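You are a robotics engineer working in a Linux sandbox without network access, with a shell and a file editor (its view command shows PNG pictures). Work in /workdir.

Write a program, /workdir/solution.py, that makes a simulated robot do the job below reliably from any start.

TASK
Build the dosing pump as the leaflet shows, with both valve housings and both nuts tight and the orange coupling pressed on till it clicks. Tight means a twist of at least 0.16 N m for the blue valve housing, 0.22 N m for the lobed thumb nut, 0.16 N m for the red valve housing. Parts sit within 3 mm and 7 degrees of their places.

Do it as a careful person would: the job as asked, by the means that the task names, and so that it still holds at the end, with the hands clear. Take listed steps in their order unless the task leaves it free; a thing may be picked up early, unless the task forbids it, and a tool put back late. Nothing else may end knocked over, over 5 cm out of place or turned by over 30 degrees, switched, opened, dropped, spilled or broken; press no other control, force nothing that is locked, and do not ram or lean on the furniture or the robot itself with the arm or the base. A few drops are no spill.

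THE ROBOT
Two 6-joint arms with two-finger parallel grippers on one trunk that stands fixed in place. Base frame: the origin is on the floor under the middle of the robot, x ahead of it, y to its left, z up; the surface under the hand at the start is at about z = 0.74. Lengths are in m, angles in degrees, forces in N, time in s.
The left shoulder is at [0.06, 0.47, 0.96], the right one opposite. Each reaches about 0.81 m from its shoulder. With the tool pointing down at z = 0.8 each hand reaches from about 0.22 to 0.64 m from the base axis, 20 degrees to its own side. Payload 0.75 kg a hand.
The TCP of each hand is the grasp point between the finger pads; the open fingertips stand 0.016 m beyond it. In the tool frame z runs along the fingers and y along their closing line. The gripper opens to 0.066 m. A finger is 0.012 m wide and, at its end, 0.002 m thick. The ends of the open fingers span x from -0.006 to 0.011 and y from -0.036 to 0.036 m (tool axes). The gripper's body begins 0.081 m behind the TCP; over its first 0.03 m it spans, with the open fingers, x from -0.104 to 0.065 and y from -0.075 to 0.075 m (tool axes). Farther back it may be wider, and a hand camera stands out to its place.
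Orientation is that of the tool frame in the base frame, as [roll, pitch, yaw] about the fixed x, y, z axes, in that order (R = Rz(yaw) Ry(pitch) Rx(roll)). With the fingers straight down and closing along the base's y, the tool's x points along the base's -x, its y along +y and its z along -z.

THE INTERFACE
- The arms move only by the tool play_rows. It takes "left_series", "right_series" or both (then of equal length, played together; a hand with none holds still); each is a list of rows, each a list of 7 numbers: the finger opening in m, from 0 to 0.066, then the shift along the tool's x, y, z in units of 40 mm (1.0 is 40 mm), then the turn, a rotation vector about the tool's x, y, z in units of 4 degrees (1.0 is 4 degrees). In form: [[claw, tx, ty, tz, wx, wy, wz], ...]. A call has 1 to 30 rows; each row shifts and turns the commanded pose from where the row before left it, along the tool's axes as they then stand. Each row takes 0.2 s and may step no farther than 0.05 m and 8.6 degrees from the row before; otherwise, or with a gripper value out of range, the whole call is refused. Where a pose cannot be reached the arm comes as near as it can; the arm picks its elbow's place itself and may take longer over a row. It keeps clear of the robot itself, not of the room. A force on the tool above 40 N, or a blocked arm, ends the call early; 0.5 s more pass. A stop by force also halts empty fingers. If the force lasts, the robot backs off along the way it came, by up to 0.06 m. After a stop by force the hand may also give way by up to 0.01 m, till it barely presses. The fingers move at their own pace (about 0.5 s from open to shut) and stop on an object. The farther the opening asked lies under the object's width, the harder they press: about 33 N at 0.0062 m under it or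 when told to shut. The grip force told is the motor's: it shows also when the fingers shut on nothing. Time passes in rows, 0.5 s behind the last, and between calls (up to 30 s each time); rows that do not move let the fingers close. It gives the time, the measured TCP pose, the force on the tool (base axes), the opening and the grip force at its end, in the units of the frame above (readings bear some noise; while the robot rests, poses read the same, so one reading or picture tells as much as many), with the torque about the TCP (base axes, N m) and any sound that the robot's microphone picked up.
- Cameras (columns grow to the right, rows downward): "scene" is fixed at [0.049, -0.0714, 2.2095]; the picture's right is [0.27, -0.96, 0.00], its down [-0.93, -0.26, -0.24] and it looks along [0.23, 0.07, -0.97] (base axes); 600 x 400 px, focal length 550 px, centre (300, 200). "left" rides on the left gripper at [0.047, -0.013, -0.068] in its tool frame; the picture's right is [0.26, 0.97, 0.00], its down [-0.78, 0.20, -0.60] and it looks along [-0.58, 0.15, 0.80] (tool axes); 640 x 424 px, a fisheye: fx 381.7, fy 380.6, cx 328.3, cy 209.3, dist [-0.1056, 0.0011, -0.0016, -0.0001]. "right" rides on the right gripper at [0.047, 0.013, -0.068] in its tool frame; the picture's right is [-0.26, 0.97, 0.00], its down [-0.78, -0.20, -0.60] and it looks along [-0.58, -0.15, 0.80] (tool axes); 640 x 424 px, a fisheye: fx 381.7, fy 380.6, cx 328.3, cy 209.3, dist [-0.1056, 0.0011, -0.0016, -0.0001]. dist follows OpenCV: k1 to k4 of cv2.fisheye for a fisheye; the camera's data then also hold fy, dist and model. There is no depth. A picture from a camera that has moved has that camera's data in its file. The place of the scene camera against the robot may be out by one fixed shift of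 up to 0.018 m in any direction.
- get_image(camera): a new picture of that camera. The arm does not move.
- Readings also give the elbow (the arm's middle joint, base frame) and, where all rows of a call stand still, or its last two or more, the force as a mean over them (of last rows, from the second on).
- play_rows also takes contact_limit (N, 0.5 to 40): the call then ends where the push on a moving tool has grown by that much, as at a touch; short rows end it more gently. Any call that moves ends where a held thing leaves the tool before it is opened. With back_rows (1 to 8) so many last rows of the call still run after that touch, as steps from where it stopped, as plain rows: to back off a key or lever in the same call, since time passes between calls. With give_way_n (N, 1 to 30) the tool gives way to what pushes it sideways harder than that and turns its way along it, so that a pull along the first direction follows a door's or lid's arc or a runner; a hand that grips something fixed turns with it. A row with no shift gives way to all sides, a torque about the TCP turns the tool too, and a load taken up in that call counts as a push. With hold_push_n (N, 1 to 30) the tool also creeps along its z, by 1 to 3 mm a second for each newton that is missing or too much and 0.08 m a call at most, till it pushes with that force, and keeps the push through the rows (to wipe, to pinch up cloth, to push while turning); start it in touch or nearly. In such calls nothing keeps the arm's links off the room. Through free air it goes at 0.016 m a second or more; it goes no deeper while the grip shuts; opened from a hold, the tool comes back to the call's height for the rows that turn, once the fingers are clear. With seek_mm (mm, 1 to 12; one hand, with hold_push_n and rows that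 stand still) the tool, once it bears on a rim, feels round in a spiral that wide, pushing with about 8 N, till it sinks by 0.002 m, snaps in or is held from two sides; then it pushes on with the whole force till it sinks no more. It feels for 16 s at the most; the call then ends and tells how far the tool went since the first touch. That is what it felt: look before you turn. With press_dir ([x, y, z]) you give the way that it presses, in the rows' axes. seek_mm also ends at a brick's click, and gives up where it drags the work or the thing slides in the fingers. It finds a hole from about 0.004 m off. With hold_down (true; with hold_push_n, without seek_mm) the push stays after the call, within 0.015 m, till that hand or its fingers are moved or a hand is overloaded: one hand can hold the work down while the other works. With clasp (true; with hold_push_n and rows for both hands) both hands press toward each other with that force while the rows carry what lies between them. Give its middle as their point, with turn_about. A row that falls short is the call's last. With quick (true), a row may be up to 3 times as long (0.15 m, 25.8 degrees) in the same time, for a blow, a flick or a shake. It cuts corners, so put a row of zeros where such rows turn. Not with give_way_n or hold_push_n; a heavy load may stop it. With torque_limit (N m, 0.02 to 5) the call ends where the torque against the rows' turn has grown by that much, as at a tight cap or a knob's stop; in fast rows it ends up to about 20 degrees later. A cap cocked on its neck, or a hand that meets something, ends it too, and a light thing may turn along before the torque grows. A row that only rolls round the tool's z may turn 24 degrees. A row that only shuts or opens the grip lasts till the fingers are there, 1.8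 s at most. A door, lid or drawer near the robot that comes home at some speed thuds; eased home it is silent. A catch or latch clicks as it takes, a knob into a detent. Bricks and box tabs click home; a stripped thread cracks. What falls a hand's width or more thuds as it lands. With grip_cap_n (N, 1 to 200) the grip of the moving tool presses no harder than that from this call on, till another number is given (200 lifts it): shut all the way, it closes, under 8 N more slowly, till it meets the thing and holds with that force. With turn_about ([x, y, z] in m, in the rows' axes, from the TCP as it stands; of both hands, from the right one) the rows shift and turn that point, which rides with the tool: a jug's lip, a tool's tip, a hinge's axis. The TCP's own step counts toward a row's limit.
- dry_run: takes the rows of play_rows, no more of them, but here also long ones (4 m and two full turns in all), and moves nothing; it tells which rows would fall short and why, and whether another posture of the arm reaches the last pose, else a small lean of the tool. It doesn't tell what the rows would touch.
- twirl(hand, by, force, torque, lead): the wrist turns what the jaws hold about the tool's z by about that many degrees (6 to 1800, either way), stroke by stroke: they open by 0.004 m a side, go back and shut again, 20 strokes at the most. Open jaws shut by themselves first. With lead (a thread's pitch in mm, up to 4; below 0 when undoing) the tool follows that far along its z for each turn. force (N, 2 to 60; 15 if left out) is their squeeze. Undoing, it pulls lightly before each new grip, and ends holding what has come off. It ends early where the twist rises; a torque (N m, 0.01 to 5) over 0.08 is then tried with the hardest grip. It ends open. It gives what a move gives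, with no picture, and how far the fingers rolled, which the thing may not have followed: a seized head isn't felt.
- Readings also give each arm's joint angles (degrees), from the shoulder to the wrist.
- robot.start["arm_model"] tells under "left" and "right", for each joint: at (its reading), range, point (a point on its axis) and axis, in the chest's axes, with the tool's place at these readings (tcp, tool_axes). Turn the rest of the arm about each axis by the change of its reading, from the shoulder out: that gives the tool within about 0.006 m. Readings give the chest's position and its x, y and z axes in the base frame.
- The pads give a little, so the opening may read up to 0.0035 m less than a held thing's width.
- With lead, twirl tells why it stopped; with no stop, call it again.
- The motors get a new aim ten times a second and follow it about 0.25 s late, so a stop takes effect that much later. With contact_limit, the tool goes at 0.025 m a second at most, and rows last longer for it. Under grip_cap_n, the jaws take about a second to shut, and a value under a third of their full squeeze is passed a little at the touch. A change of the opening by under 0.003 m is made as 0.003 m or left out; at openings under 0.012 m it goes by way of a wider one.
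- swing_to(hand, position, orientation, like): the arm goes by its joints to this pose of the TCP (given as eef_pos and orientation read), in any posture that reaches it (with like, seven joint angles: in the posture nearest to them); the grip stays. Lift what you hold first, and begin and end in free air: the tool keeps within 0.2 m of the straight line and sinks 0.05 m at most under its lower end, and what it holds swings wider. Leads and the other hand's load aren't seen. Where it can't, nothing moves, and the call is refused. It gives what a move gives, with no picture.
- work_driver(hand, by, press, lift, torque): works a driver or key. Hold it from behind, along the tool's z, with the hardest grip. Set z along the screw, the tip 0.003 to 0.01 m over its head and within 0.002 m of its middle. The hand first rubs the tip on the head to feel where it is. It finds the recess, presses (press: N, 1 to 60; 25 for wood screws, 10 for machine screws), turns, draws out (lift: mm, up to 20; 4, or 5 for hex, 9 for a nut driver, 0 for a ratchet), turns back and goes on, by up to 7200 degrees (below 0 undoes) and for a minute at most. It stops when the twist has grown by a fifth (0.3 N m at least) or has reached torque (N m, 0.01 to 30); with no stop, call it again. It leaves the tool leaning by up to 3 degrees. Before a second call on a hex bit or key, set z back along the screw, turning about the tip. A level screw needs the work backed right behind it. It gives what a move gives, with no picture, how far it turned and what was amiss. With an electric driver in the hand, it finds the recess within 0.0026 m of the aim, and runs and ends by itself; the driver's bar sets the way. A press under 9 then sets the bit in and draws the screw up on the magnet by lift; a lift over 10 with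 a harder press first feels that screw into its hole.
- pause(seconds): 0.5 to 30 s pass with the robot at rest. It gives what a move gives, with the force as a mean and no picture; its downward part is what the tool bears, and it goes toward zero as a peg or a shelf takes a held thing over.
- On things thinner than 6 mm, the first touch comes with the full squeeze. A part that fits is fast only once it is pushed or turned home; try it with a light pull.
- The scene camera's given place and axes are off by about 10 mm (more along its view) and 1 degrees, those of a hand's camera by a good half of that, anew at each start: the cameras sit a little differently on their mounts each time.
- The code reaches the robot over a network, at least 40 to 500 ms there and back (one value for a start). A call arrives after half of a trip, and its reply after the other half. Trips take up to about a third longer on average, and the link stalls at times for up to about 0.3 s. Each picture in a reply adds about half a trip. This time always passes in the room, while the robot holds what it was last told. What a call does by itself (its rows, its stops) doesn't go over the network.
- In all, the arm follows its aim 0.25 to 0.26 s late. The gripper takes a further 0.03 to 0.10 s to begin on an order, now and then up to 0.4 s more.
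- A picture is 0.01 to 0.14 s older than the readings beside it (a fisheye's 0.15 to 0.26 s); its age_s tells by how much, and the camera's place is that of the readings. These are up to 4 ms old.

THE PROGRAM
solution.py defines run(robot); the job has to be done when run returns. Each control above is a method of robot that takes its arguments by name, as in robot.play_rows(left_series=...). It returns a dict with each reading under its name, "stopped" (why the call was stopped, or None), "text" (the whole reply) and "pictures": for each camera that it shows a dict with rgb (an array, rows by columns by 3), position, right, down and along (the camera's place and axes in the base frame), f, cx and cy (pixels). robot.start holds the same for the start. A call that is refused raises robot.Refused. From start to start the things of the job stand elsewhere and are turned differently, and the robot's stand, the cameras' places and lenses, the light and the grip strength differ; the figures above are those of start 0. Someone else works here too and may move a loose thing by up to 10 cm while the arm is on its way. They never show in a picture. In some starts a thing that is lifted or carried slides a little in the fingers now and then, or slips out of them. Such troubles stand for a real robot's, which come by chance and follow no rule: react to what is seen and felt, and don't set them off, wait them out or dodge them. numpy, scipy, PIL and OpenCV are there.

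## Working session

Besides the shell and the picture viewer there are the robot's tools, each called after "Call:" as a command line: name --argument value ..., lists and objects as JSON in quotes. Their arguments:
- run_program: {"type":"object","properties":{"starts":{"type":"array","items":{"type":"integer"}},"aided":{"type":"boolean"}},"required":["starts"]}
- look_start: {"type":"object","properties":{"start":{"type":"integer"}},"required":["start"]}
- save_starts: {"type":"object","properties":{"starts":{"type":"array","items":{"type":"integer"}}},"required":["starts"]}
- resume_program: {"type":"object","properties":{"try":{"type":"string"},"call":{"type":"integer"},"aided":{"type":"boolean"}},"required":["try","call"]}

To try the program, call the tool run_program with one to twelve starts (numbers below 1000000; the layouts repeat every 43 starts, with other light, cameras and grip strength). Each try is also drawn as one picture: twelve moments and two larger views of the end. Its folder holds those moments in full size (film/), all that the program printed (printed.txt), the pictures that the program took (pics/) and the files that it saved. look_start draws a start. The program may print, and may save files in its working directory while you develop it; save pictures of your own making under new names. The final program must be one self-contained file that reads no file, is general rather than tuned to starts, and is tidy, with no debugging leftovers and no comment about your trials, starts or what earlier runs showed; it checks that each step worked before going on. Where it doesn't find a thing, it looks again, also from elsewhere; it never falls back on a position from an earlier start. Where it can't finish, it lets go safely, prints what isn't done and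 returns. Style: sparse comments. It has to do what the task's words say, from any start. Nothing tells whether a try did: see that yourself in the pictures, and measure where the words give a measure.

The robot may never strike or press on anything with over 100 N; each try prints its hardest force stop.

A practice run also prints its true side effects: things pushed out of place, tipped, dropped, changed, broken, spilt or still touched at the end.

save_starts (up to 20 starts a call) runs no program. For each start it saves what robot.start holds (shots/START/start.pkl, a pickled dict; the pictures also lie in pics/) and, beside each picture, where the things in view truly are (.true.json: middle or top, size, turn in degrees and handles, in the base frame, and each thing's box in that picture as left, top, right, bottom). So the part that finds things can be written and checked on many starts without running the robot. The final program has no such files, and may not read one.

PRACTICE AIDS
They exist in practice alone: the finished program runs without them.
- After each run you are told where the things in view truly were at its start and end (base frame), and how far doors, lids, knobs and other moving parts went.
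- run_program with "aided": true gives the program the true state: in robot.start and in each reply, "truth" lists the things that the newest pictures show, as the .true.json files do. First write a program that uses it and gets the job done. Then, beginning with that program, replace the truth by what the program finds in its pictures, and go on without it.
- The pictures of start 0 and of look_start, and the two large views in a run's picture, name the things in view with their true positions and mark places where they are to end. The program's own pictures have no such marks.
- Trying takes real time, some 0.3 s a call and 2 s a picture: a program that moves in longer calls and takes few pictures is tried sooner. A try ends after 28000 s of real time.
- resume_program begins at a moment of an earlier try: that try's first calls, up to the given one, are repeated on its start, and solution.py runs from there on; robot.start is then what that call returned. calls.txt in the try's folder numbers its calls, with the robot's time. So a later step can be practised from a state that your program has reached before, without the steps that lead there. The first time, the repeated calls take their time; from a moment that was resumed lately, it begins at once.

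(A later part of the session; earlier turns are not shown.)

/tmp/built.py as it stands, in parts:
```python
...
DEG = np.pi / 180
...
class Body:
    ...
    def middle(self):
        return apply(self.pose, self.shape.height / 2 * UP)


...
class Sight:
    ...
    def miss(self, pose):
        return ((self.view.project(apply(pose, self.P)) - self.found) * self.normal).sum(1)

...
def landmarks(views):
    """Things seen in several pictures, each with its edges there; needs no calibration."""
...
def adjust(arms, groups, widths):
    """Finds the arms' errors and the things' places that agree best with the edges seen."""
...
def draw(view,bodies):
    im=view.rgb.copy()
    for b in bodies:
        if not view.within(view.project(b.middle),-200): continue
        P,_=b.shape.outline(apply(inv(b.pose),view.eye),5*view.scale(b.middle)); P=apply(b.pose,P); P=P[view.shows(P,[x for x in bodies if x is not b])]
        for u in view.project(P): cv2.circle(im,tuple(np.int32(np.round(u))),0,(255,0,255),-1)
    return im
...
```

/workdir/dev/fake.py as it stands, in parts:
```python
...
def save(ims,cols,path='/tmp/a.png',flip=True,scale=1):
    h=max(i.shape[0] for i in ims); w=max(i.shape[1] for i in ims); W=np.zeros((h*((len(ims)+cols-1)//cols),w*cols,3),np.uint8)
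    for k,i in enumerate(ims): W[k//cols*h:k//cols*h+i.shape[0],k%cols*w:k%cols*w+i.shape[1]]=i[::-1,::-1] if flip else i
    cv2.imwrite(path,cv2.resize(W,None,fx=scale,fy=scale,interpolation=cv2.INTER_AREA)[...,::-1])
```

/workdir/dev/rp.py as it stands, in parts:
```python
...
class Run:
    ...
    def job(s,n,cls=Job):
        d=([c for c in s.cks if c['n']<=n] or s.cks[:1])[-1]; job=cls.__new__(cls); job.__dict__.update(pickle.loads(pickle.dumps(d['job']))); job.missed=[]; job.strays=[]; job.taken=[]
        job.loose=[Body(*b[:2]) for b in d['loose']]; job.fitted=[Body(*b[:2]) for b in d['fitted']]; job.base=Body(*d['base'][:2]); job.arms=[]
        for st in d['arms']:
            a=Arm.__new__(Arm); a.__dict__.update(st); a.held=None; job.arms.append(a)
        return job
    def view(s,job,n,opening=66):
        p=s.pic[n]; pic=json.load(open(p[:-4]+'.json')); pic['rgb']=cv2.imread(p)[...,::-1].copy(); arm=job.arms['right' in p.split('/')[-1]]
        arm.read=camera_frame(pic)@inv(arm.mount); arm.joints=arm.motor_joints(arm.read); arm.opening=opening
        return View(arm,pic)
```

```bash
cd /workdir/dev; cat > t_cal.py <<'E'
from rp import *
r=Run(sys.argv[1]); job=r.job(0); n0=r.cks[0]['n']
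for a in job.arms: print('was',a.error[:3],a.error[3:12]/DEG,a.error[12:15],a.error[15:]/DEG); a.error=np.zeros(18); a.calibrated=False
views=[r.view(job,n) for n in sorted(r.pic) if n<=n0][:20]
g=landmarks(views)
for b,s in g: print(b.kind,b.middle[:2].round(),''.join(x.view.arm.name[0] for x in s))
adjust(job.arms,g,(40,20,10,6,4,2,1.5))
for a in job.arms: print(a.error[:3],a.error[3:12]/DEG,a.error[12:15],a.error[15:]/DEG)
for b,s in g: print(b.kind,b.middle[:2].round(),[round(float(np.median(abs(x.miss(b.pose)))),1) if len(x.P) else None for x in s])
save([draw(v,[b for b,s in g]) for v in views],5,scale=0.6)
E
python3 t_cal.py 055_start72
```

```text
was [ 8.01 -2.91 -4.18] [-0.23 -0.94  0.05 -0.02 -0.05 -0.24 -2.81  0.01  1.65] [-0.22  1.6   0.11] [-0.08  0.26 -0.01]
was [-8.49 -3.64  3.79] [-0.13 -0.26 -0.05 -0.01 -0.11 -0.17  2.29 -1.47 -2.01] [ 0.23 -1.6   0.98] [ 0.13  0.18 -0.01]
cage [259.  85.] ll
cage [505.  47.] llll
cage [245.  49.] rrr
cage [487.   7.] rr
seat [503. 241.] lllll
spacer [ 417. -666.] rrr
seat [510. -92.] rrr
spacer [ 521. -549.] rrrrr
nut [ 471. -486.] rrrr
seat [538. -67.] ll
sleeve [ 346. -550.] rr
coupling [ 536. -323.] rrr
seal [294. -95.] rr
gland [ 450. -403.] rr
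nut [ 399. -468.] rr
[ 7.94 -1.11 -5.43] [ 0.1  -0.97  0.04  0.    0.31  0.08 -2.92 -0.13  1.7 ] [-0.    0.   -2.28] [-0.52 -0.09  0.  ]
[-8.92 -3.11  2.32] [-0.08 -0.22 -0.05  0.01  0.35 -0.32  2.36 -1.4  -2.05] [ 0.   -0.    0.55] [0.22 0.07 0.01]
cage [239.  62.] [0.6, 0.6]
cage [494.  25.] [0.3, 0.5, 0.2, 0.5]
cage [244.  69.] [0.3, 0.2, 0.4]
cage [500.  39.] [0.3, 0.3]
seat [490. 225.] [0.3, 0.3, 0.4, 0.5, 0.3]
spacer [ 446. -643.] [0.4, 0.4, 0.5]
seat [525. -66.] [0.4, 0.5, 0.3]
spacer [ 535. -522.] [0.2, 0.3, 0.3, 0.4, 0.4]
nut [ 496. -466.] [0.5, 0.3, 0.4, 0.5]
seat [516. -82.] [0.4, 0.5]
sleeve [ 371. -537.] [0.2, 0.5]
coupling [ 551. -299.] [0.2, 0.3, 0.3]
seal [295. -76.] [0.5, 0.3]
gland [ 474. -381.] [0.3, 0.4]
nut [ 423. -449.] [0.6, 0.5]
```

View /tmp/a.png

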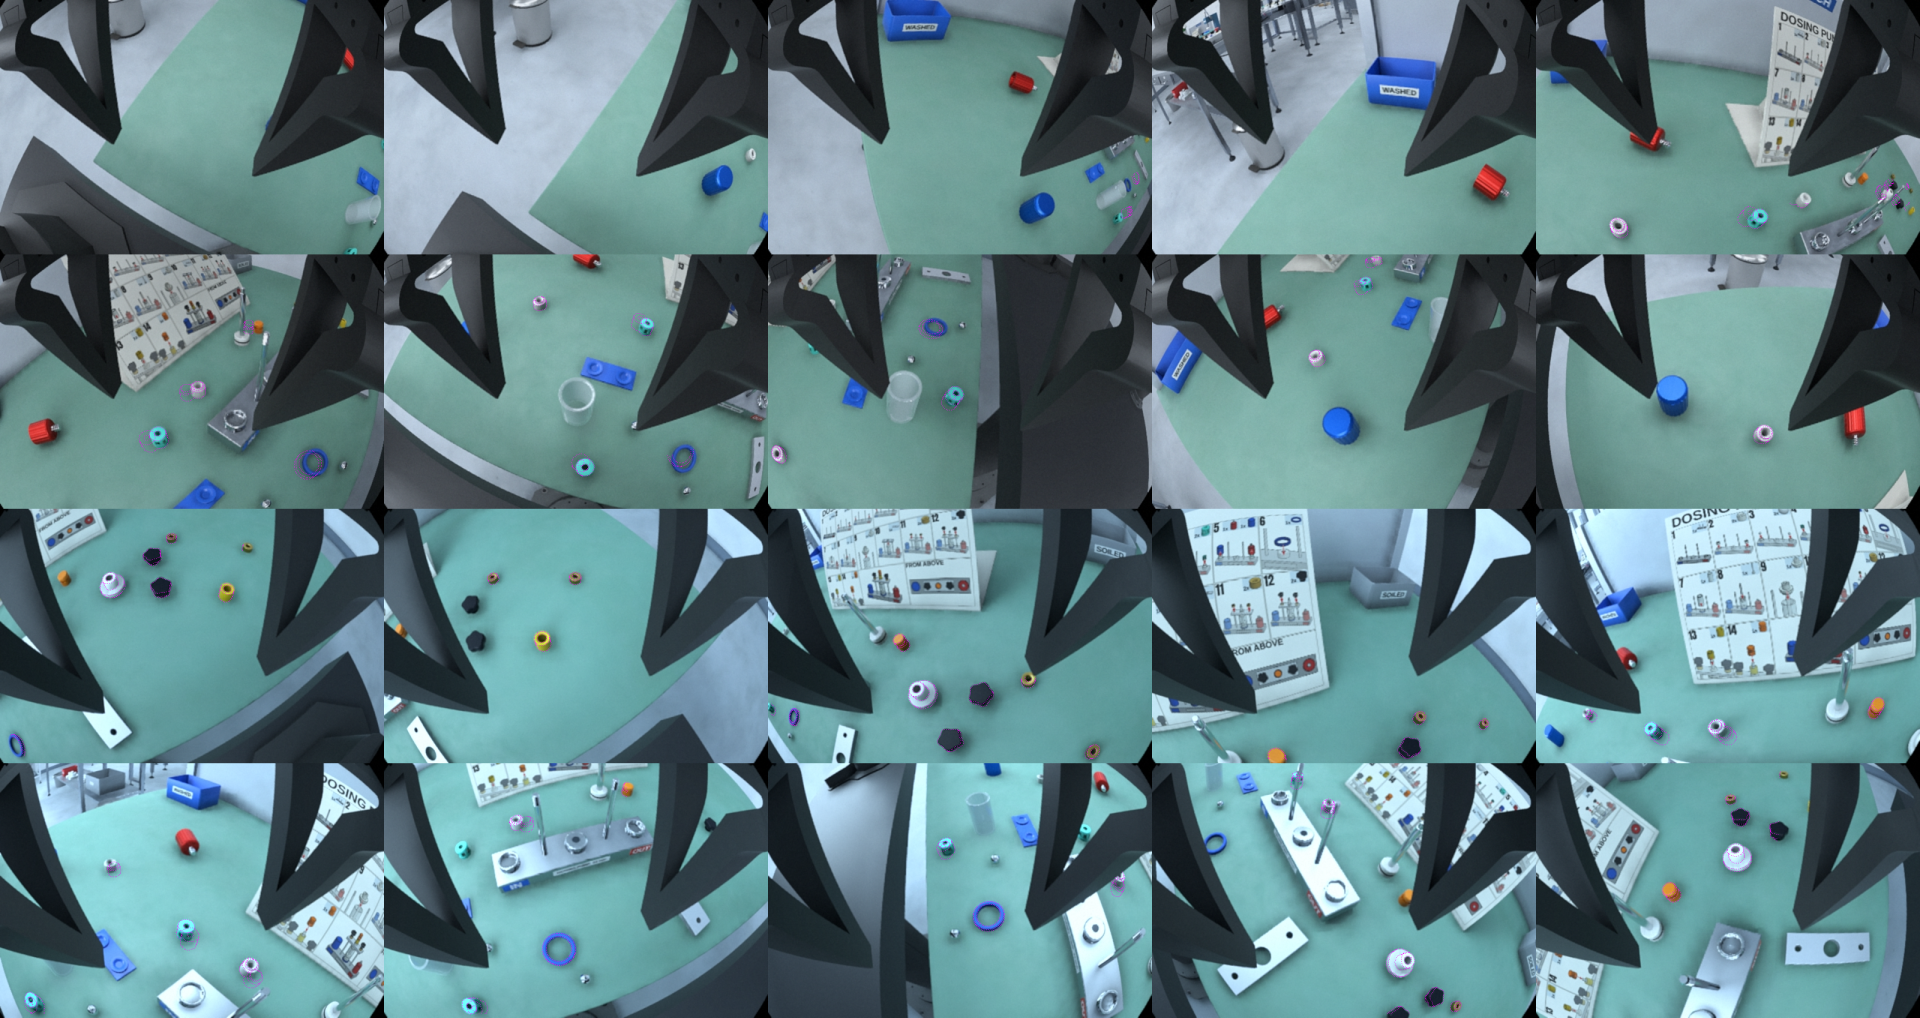

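```bash
cd /workdir; wc -l src/*.py; cat src/a_geometry.py src/b_shapes.py
```

```text
   116 src/a_geometry.py
   151 src/b_shapes.py
   303 src/c_vision.py
   319 src/d_arm.py
   288 src/e_find.py
   149 src/f_room.py
   215 src/g_plan.py
   848 src/h_job.py
  2389 total
"""Builds the dosing pump. Lengths are in mm and angles in radians, except in the robot's calls."""
import time
from contextlib import suppress
from copy import copy
from functools import cached_property
from itertools import islice, product, takewhile

import cv2
import numpy as np
from scipy import ndimage
from scipy.optimize import linear_sum_assignment
from scipy.spatial.transform import Rotation

TABLE = 740.0
DEG = np.pi / 180
UP = np.array([0.0, 0.0, 1.0])


class Trouble(Exception):
    """A step that did not work out."""


# ---------------------------------------------------------------- geometry

def frame(p=(0, 0, 0), R=np.eye(3)):
    T = np.eye(4)
    T[:3, :3], T[:3, 3] = R, p
    return T


def inv(T):
    return frame(-T[:3, :3].T @ T[:3, 3], T[:3, :3].T)


def apply(T, P):
    return np.asarray(P) @ T[:3, :3].T + T[:3, 3]


def rot_z(a):
    c, s = np.cos(a), np.sin(a)
    return np.array([[c, -s, 0], [s, c, 0], [0, 0, 1]])


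def rot_y(a):
    c, s = np.cos(a), np.sin(a)
    return np.array([[c, 0, s], [0, 1, 0], [-s, 0, c]])


def rot(v):
    return cv2.Rodrigues(np.array(v, float))[0]


def rotvec(R):
    return Rotation.from_matrix(R).as_rotvec()


def nudged(T, x):
    """T shifted by x[:3] and turned by x[3:] about its own origin, both in the outer axes."""
    return frame(T[:3, 3] + x[:3], rot(x[3:]) @ T[:3, :3])


def shifted(T, d):
    return frame(T[:3, 3] + d, T[:3, :3])


def swung(T, centre, angle):
    """T turned about the upright through centre."""
    return frame(centre, rot_z(angle)) @ frame(-centre) @ T


def gap(A, B):
    """The nudge that takes A to B."""
    return np.r_[B[:3, 3] - A[:3, 3], rotvec(B[:3, :3] @ A[:3, :3].T)]


def front(items):
    return items[0]


def length(v):
    return np.linalg.norm(v, axis=-1)


def unit(v):
    return v / (length(v)[..., None] + 1e-12)


def cross(a, b):
    return a[..., [1, 2, 0]] * b[..., [2, 0, 1]] - a[..., [2, 0, 1]] * b[..., [1, 2, 0]]


def wrap(a):
    return (a + np.pi) % (2 * np.pi) - np.pi


def lean(T):
    return np.arccos(np.clip(T[2, 2], -1, 1))


def is_lying(T):
    return abs(T[2, 2]) < 0.5


def heading(v):
    return np.arctan2(v[1], v[0])


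def pointing(azimuth, tilt):
    """Tool axes: fingers down, tilted toward the azimuth, closing level, the camera behind."""
    return rot_z(azimuth) @ rot_y(np.pi - tilt)


def spread(shift, turn):
    return np.r_[np.ones(3) * shift, np.ones(3) * turn * DEG]


# ---------------------------------------------------------------- shapes

def ring(r, y=0.0, lobes=0.0, n=40):
    a = np.arange(n) * 2 * np.pi / n
    r = r + lobes * np.cos(5 * a)
    return np.c_[r * np.cos(a), y + r * np.sin(a)]


def oblong(x, y):
    return np.array([[x, y], [-x, y], [-x, -y], [x, -y]], float)


def at_height(poly, z):
    return np.c_[poly, np.full(len(poly), float(z))]


class Prism:
    def __init__(self, poly, z0, z1, bevel=0.3):
        self.poly, self.z0, self.z1, self.bevel = poly, z0, z1, bevel
        along = unit(np.roll(poly, -1, 0) - poly)
        self.normal = np.c_[along[:, 1], -along[:, 0]]
        self.offset = (self.normal * poly).sum(1)
        self.outward = unit(self.normal + np.roll(self.normal, 1, 0))
        self.corners = np.vstack([at_height(poly, z0), at_height(poly, z1)])

    def edges(self, eye):
        front = self.normal @ eye[:2] > self.offset
        out = []
        for z, bevel, whole in ((self.z0 + 0.3, 0.3, eye[2] < self.z0), (self.z1 - self.bevel, self.bevel, eye[2] > self.z1)):
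            p = at_height(self.poly - bevel * self.outward, z)
            out.append(np.stack([p, np.roll(p, -1, 0)], 1)[front | whole])
        if self.z1 - self.z0 < 4.5:
            return out[1:]
        limb = self.poly[front != np.roll(front, 1)]
        return out + [np.stack([at_height(limb, self.z0 + 1), at_height(limb, self.z1 - 1)], 1)]

    def hides(self, eye, P, margin):
        normal = np.vstack([at_height(self.normal, 0), UP, -UP])
        room = np.r_[self.offset, self.z1, -self.z0] + margin - P @ normal.T
        rate = (eye - P) @ normal.T
        t = room / np.where(abs(rate) < 1e-9, 1e-9, rate)
        return np.where(rate < 0, t, 0).max(1).clip(0) < np.where(rate >= 0, t, 1).min(1).clip(None, 1)


class Shape:
    """Upright prisms, with the rims of holes and other marks as closed lines."""

    def __init__(self, prisms, marks=(), ball=0.0):
        self.prisms, self.marks, self.ball = prisms, list(marks), ball
        self.corners = np.vstack([p.corners for p in prisms])
        self.height = self.corners[:, 2].max()
        self.radius = length(self.corners[:, :2]).max()
        self.area = cv2.contourArea(cv2.convexHull(np.float32(self.corners @ rot_y(0.5)[:2].T)))

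    def edges(self, eye):
        if self.ball:
            d = eye - self.ball * UP
            rim = at_height(ring(self.ball), 0) @ (rot_z(heading(d)) @ rot_y(np.arccos(unit(d)[2]))).T
            rim += self.ball * UP
            return np.stack([rim, np.roll(rim, -1, 0)], 1)
        out = [e for p in self.prisms for e in p.edges(eye)]
        return np.vstack(out + [np.stack([m, np.roll(m, -1, 0)], 1) for m in self.marks])

    def hides(self, eye, P, margin):
        return np.any([p.hides(eye, P, margin) for p in self.prisms], 0)

    def outline(self, eye, step):
        """Points and directions along the edges that show from the eye."""
        P, along = sample(self.edges(eye), step)
        if self.ball:
            return P, along
        seen = ~self.hides(eye, P + 1.5 * unit(eye - P), -0.3)
        return P[seen], along[seen]


def sample(edges, step):
    d = edges[:, 1] - edges[:, 0]
    size = length(d)
    end = np.cumsum(size)
    s = np.arange(step / 2, end[-1], step)
    i = np.searchsorted(end, s)
    return edges[i, 1] - d[i] * ((end[i] - s) / size[i])[:, None], unit(d[i])


def turned(*steps, bores=(0, 0)):
    """A round shape from its steps (radius, bottom, top, bevel), and the bores in its top and its foot."""
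    prisms = [Prism(ring(r), *rest) for r, *rest in steps]
    return Shape(prisms, [at_height(ring(r), z) for r, z in zip(bores, (prisms[-1].z1, 0)) if r])


def label(y):
    return np.array([[-30.1, y + s * 18.3, z] for s, z in ((1, 5.3), (1, 24), (-1, 24), (-1, 5.3))])


PORT_Y, ROD_Y, DECK, PORT_TOP, BOSS_TOP, ROD_TOP, WEB_Y = 102.4, 48.1, 27.0, 40.3, 42.0, 149.3, 37.0

SHAPES = {
    'base': Shape([Prism(oblong(30, 128.3), 3.5, DECK), Prism(ring(16.7), DECK, BOSS_TOP, 1)]
                  + [Prism(ring(15.8, s * PORT_Y), DECK, PORT_TOP, 1) for s in (1, -1)]
                  + [Prism(ring(3.8, s * ROD_Y, n=16), DECK, ROD_TOP, 1) for s in (1, -1)],
                  [at_height(ring(5.5), BOSS_TOP), label(104.8), label(-104.8)]),
    'boss': turned((16.7, 0, BOSS_TOP - DECK)),
    'seat': turned((12.2, 0, 16.2), (8.6, 15.8, 20.4), bores=(0, 4.8)),
    'bore': turned((5, 2.2, 3)),
    'ball': Shape([Prism(ring(5), 0, 16), Prism(ring(7.7), 4, 12)], ball=7.9),
    'cage': turned((12.1, 0, 23.3), bores=(4.2, 9.1)),
    'blue': turned((20.9, 0, 44.7), (17.6, 47, 50.4), bores=(0, 17.3)),
    'red': turned((20.9, 0, 44.7), (17.6, 47, 50.4), (5, 50.4, 68), bores=(0, 17.3)),
    'seal': turned((22.5, 0, 7.5, 0.4), bores=(17.2, 0)),
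    'barrel': turned((21.5, 0, 74.5), bores=(17.7, 17.7)),
    'piston': turned((16.7, 0, 19), (5.8, 19, 119.5), (4.2, 119.5, 131)),
    'gland': turned((16.5, 0, 7.7), (21.8, 7.7, 15.7), (11.8, 15.7, 34.2), bores=(6.2, 6.2)),
    'yoke': Shape([Prism(oblong(21.2, 64.2), 0, 10)],
                  [at_height(ring(r, y), 10) for r, y in ((12.4, 0), (4.5, ROD_Y), (4.5, -ROD_Y))]),
    'web': Shape([Prism(oblong(21.2, 50), 0, 10)]),
    'spacer': turned((10.1, 0, 11.3), bores=(4.6, 4.6)),
    'nut': Shape([Prism(ring(8.6), 0, 12.5), Prism(ring(15.3, lobes=1.4), 12.5, 24, 0.5)], [at_height(ring(4.5), 0)]),
    'sleeve': turned((11, 0, 22.2), bores=(6.4, 6.4)),
    'coupling': turned((11, 0, 12), (6.9, 12, 18.2), (11, 18.2, 26.3, 1), bores=(0, 4.7)),
}

# A finger in tool axes, with y counted outward from its tip, as two convex pieces.
FINGER = [np.array([[x, y, z] for z, xs, ys in piece for x in xs for y in ys], float) for piece in (
    ((16, (-1, 10), (0, 1.5)), (-42, (-26, 21), (3, 21))),
    ((-42, (-26, 21), (3, 21)), (-50, (-31, 27), (3.5, 23)), (-62, (-33, 27), (4, 25)), (-80, (-26, 20), (5, 25))))]


def on_finger(P, side, opening):
    return (P + [0, opening / 2, 0]) * [1, side, 1]


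class Body:
    def __init__(self, kind, pose, shape=None):
        self.kind, self.pose, self.shape = kind, pose, shape or SHAPES[kind]
        self.turned, self.tight, self.tried = 0.0, False, []

    @property
    def middle(self):
        return apply(self.pose, self.shape.height / 2 * UP)


def joined(base, parts):
    """One shape for the base and the parts that stand on it."""
    prisms, marks = list(base.shape.prisms), list(base.shape.marks)
    for part in parts:
        p = apply(inv(base.pose), part.pose[:3, 3])
        prisms += [Prism(q.poly + p[:2], q.z0 + p[2], q.z1 + p[2], q.bevel) for q in part.shape.prisms]
        marks += [mark + p for mark in part.shape.marks]
    return Shape(prisms, marks)
```

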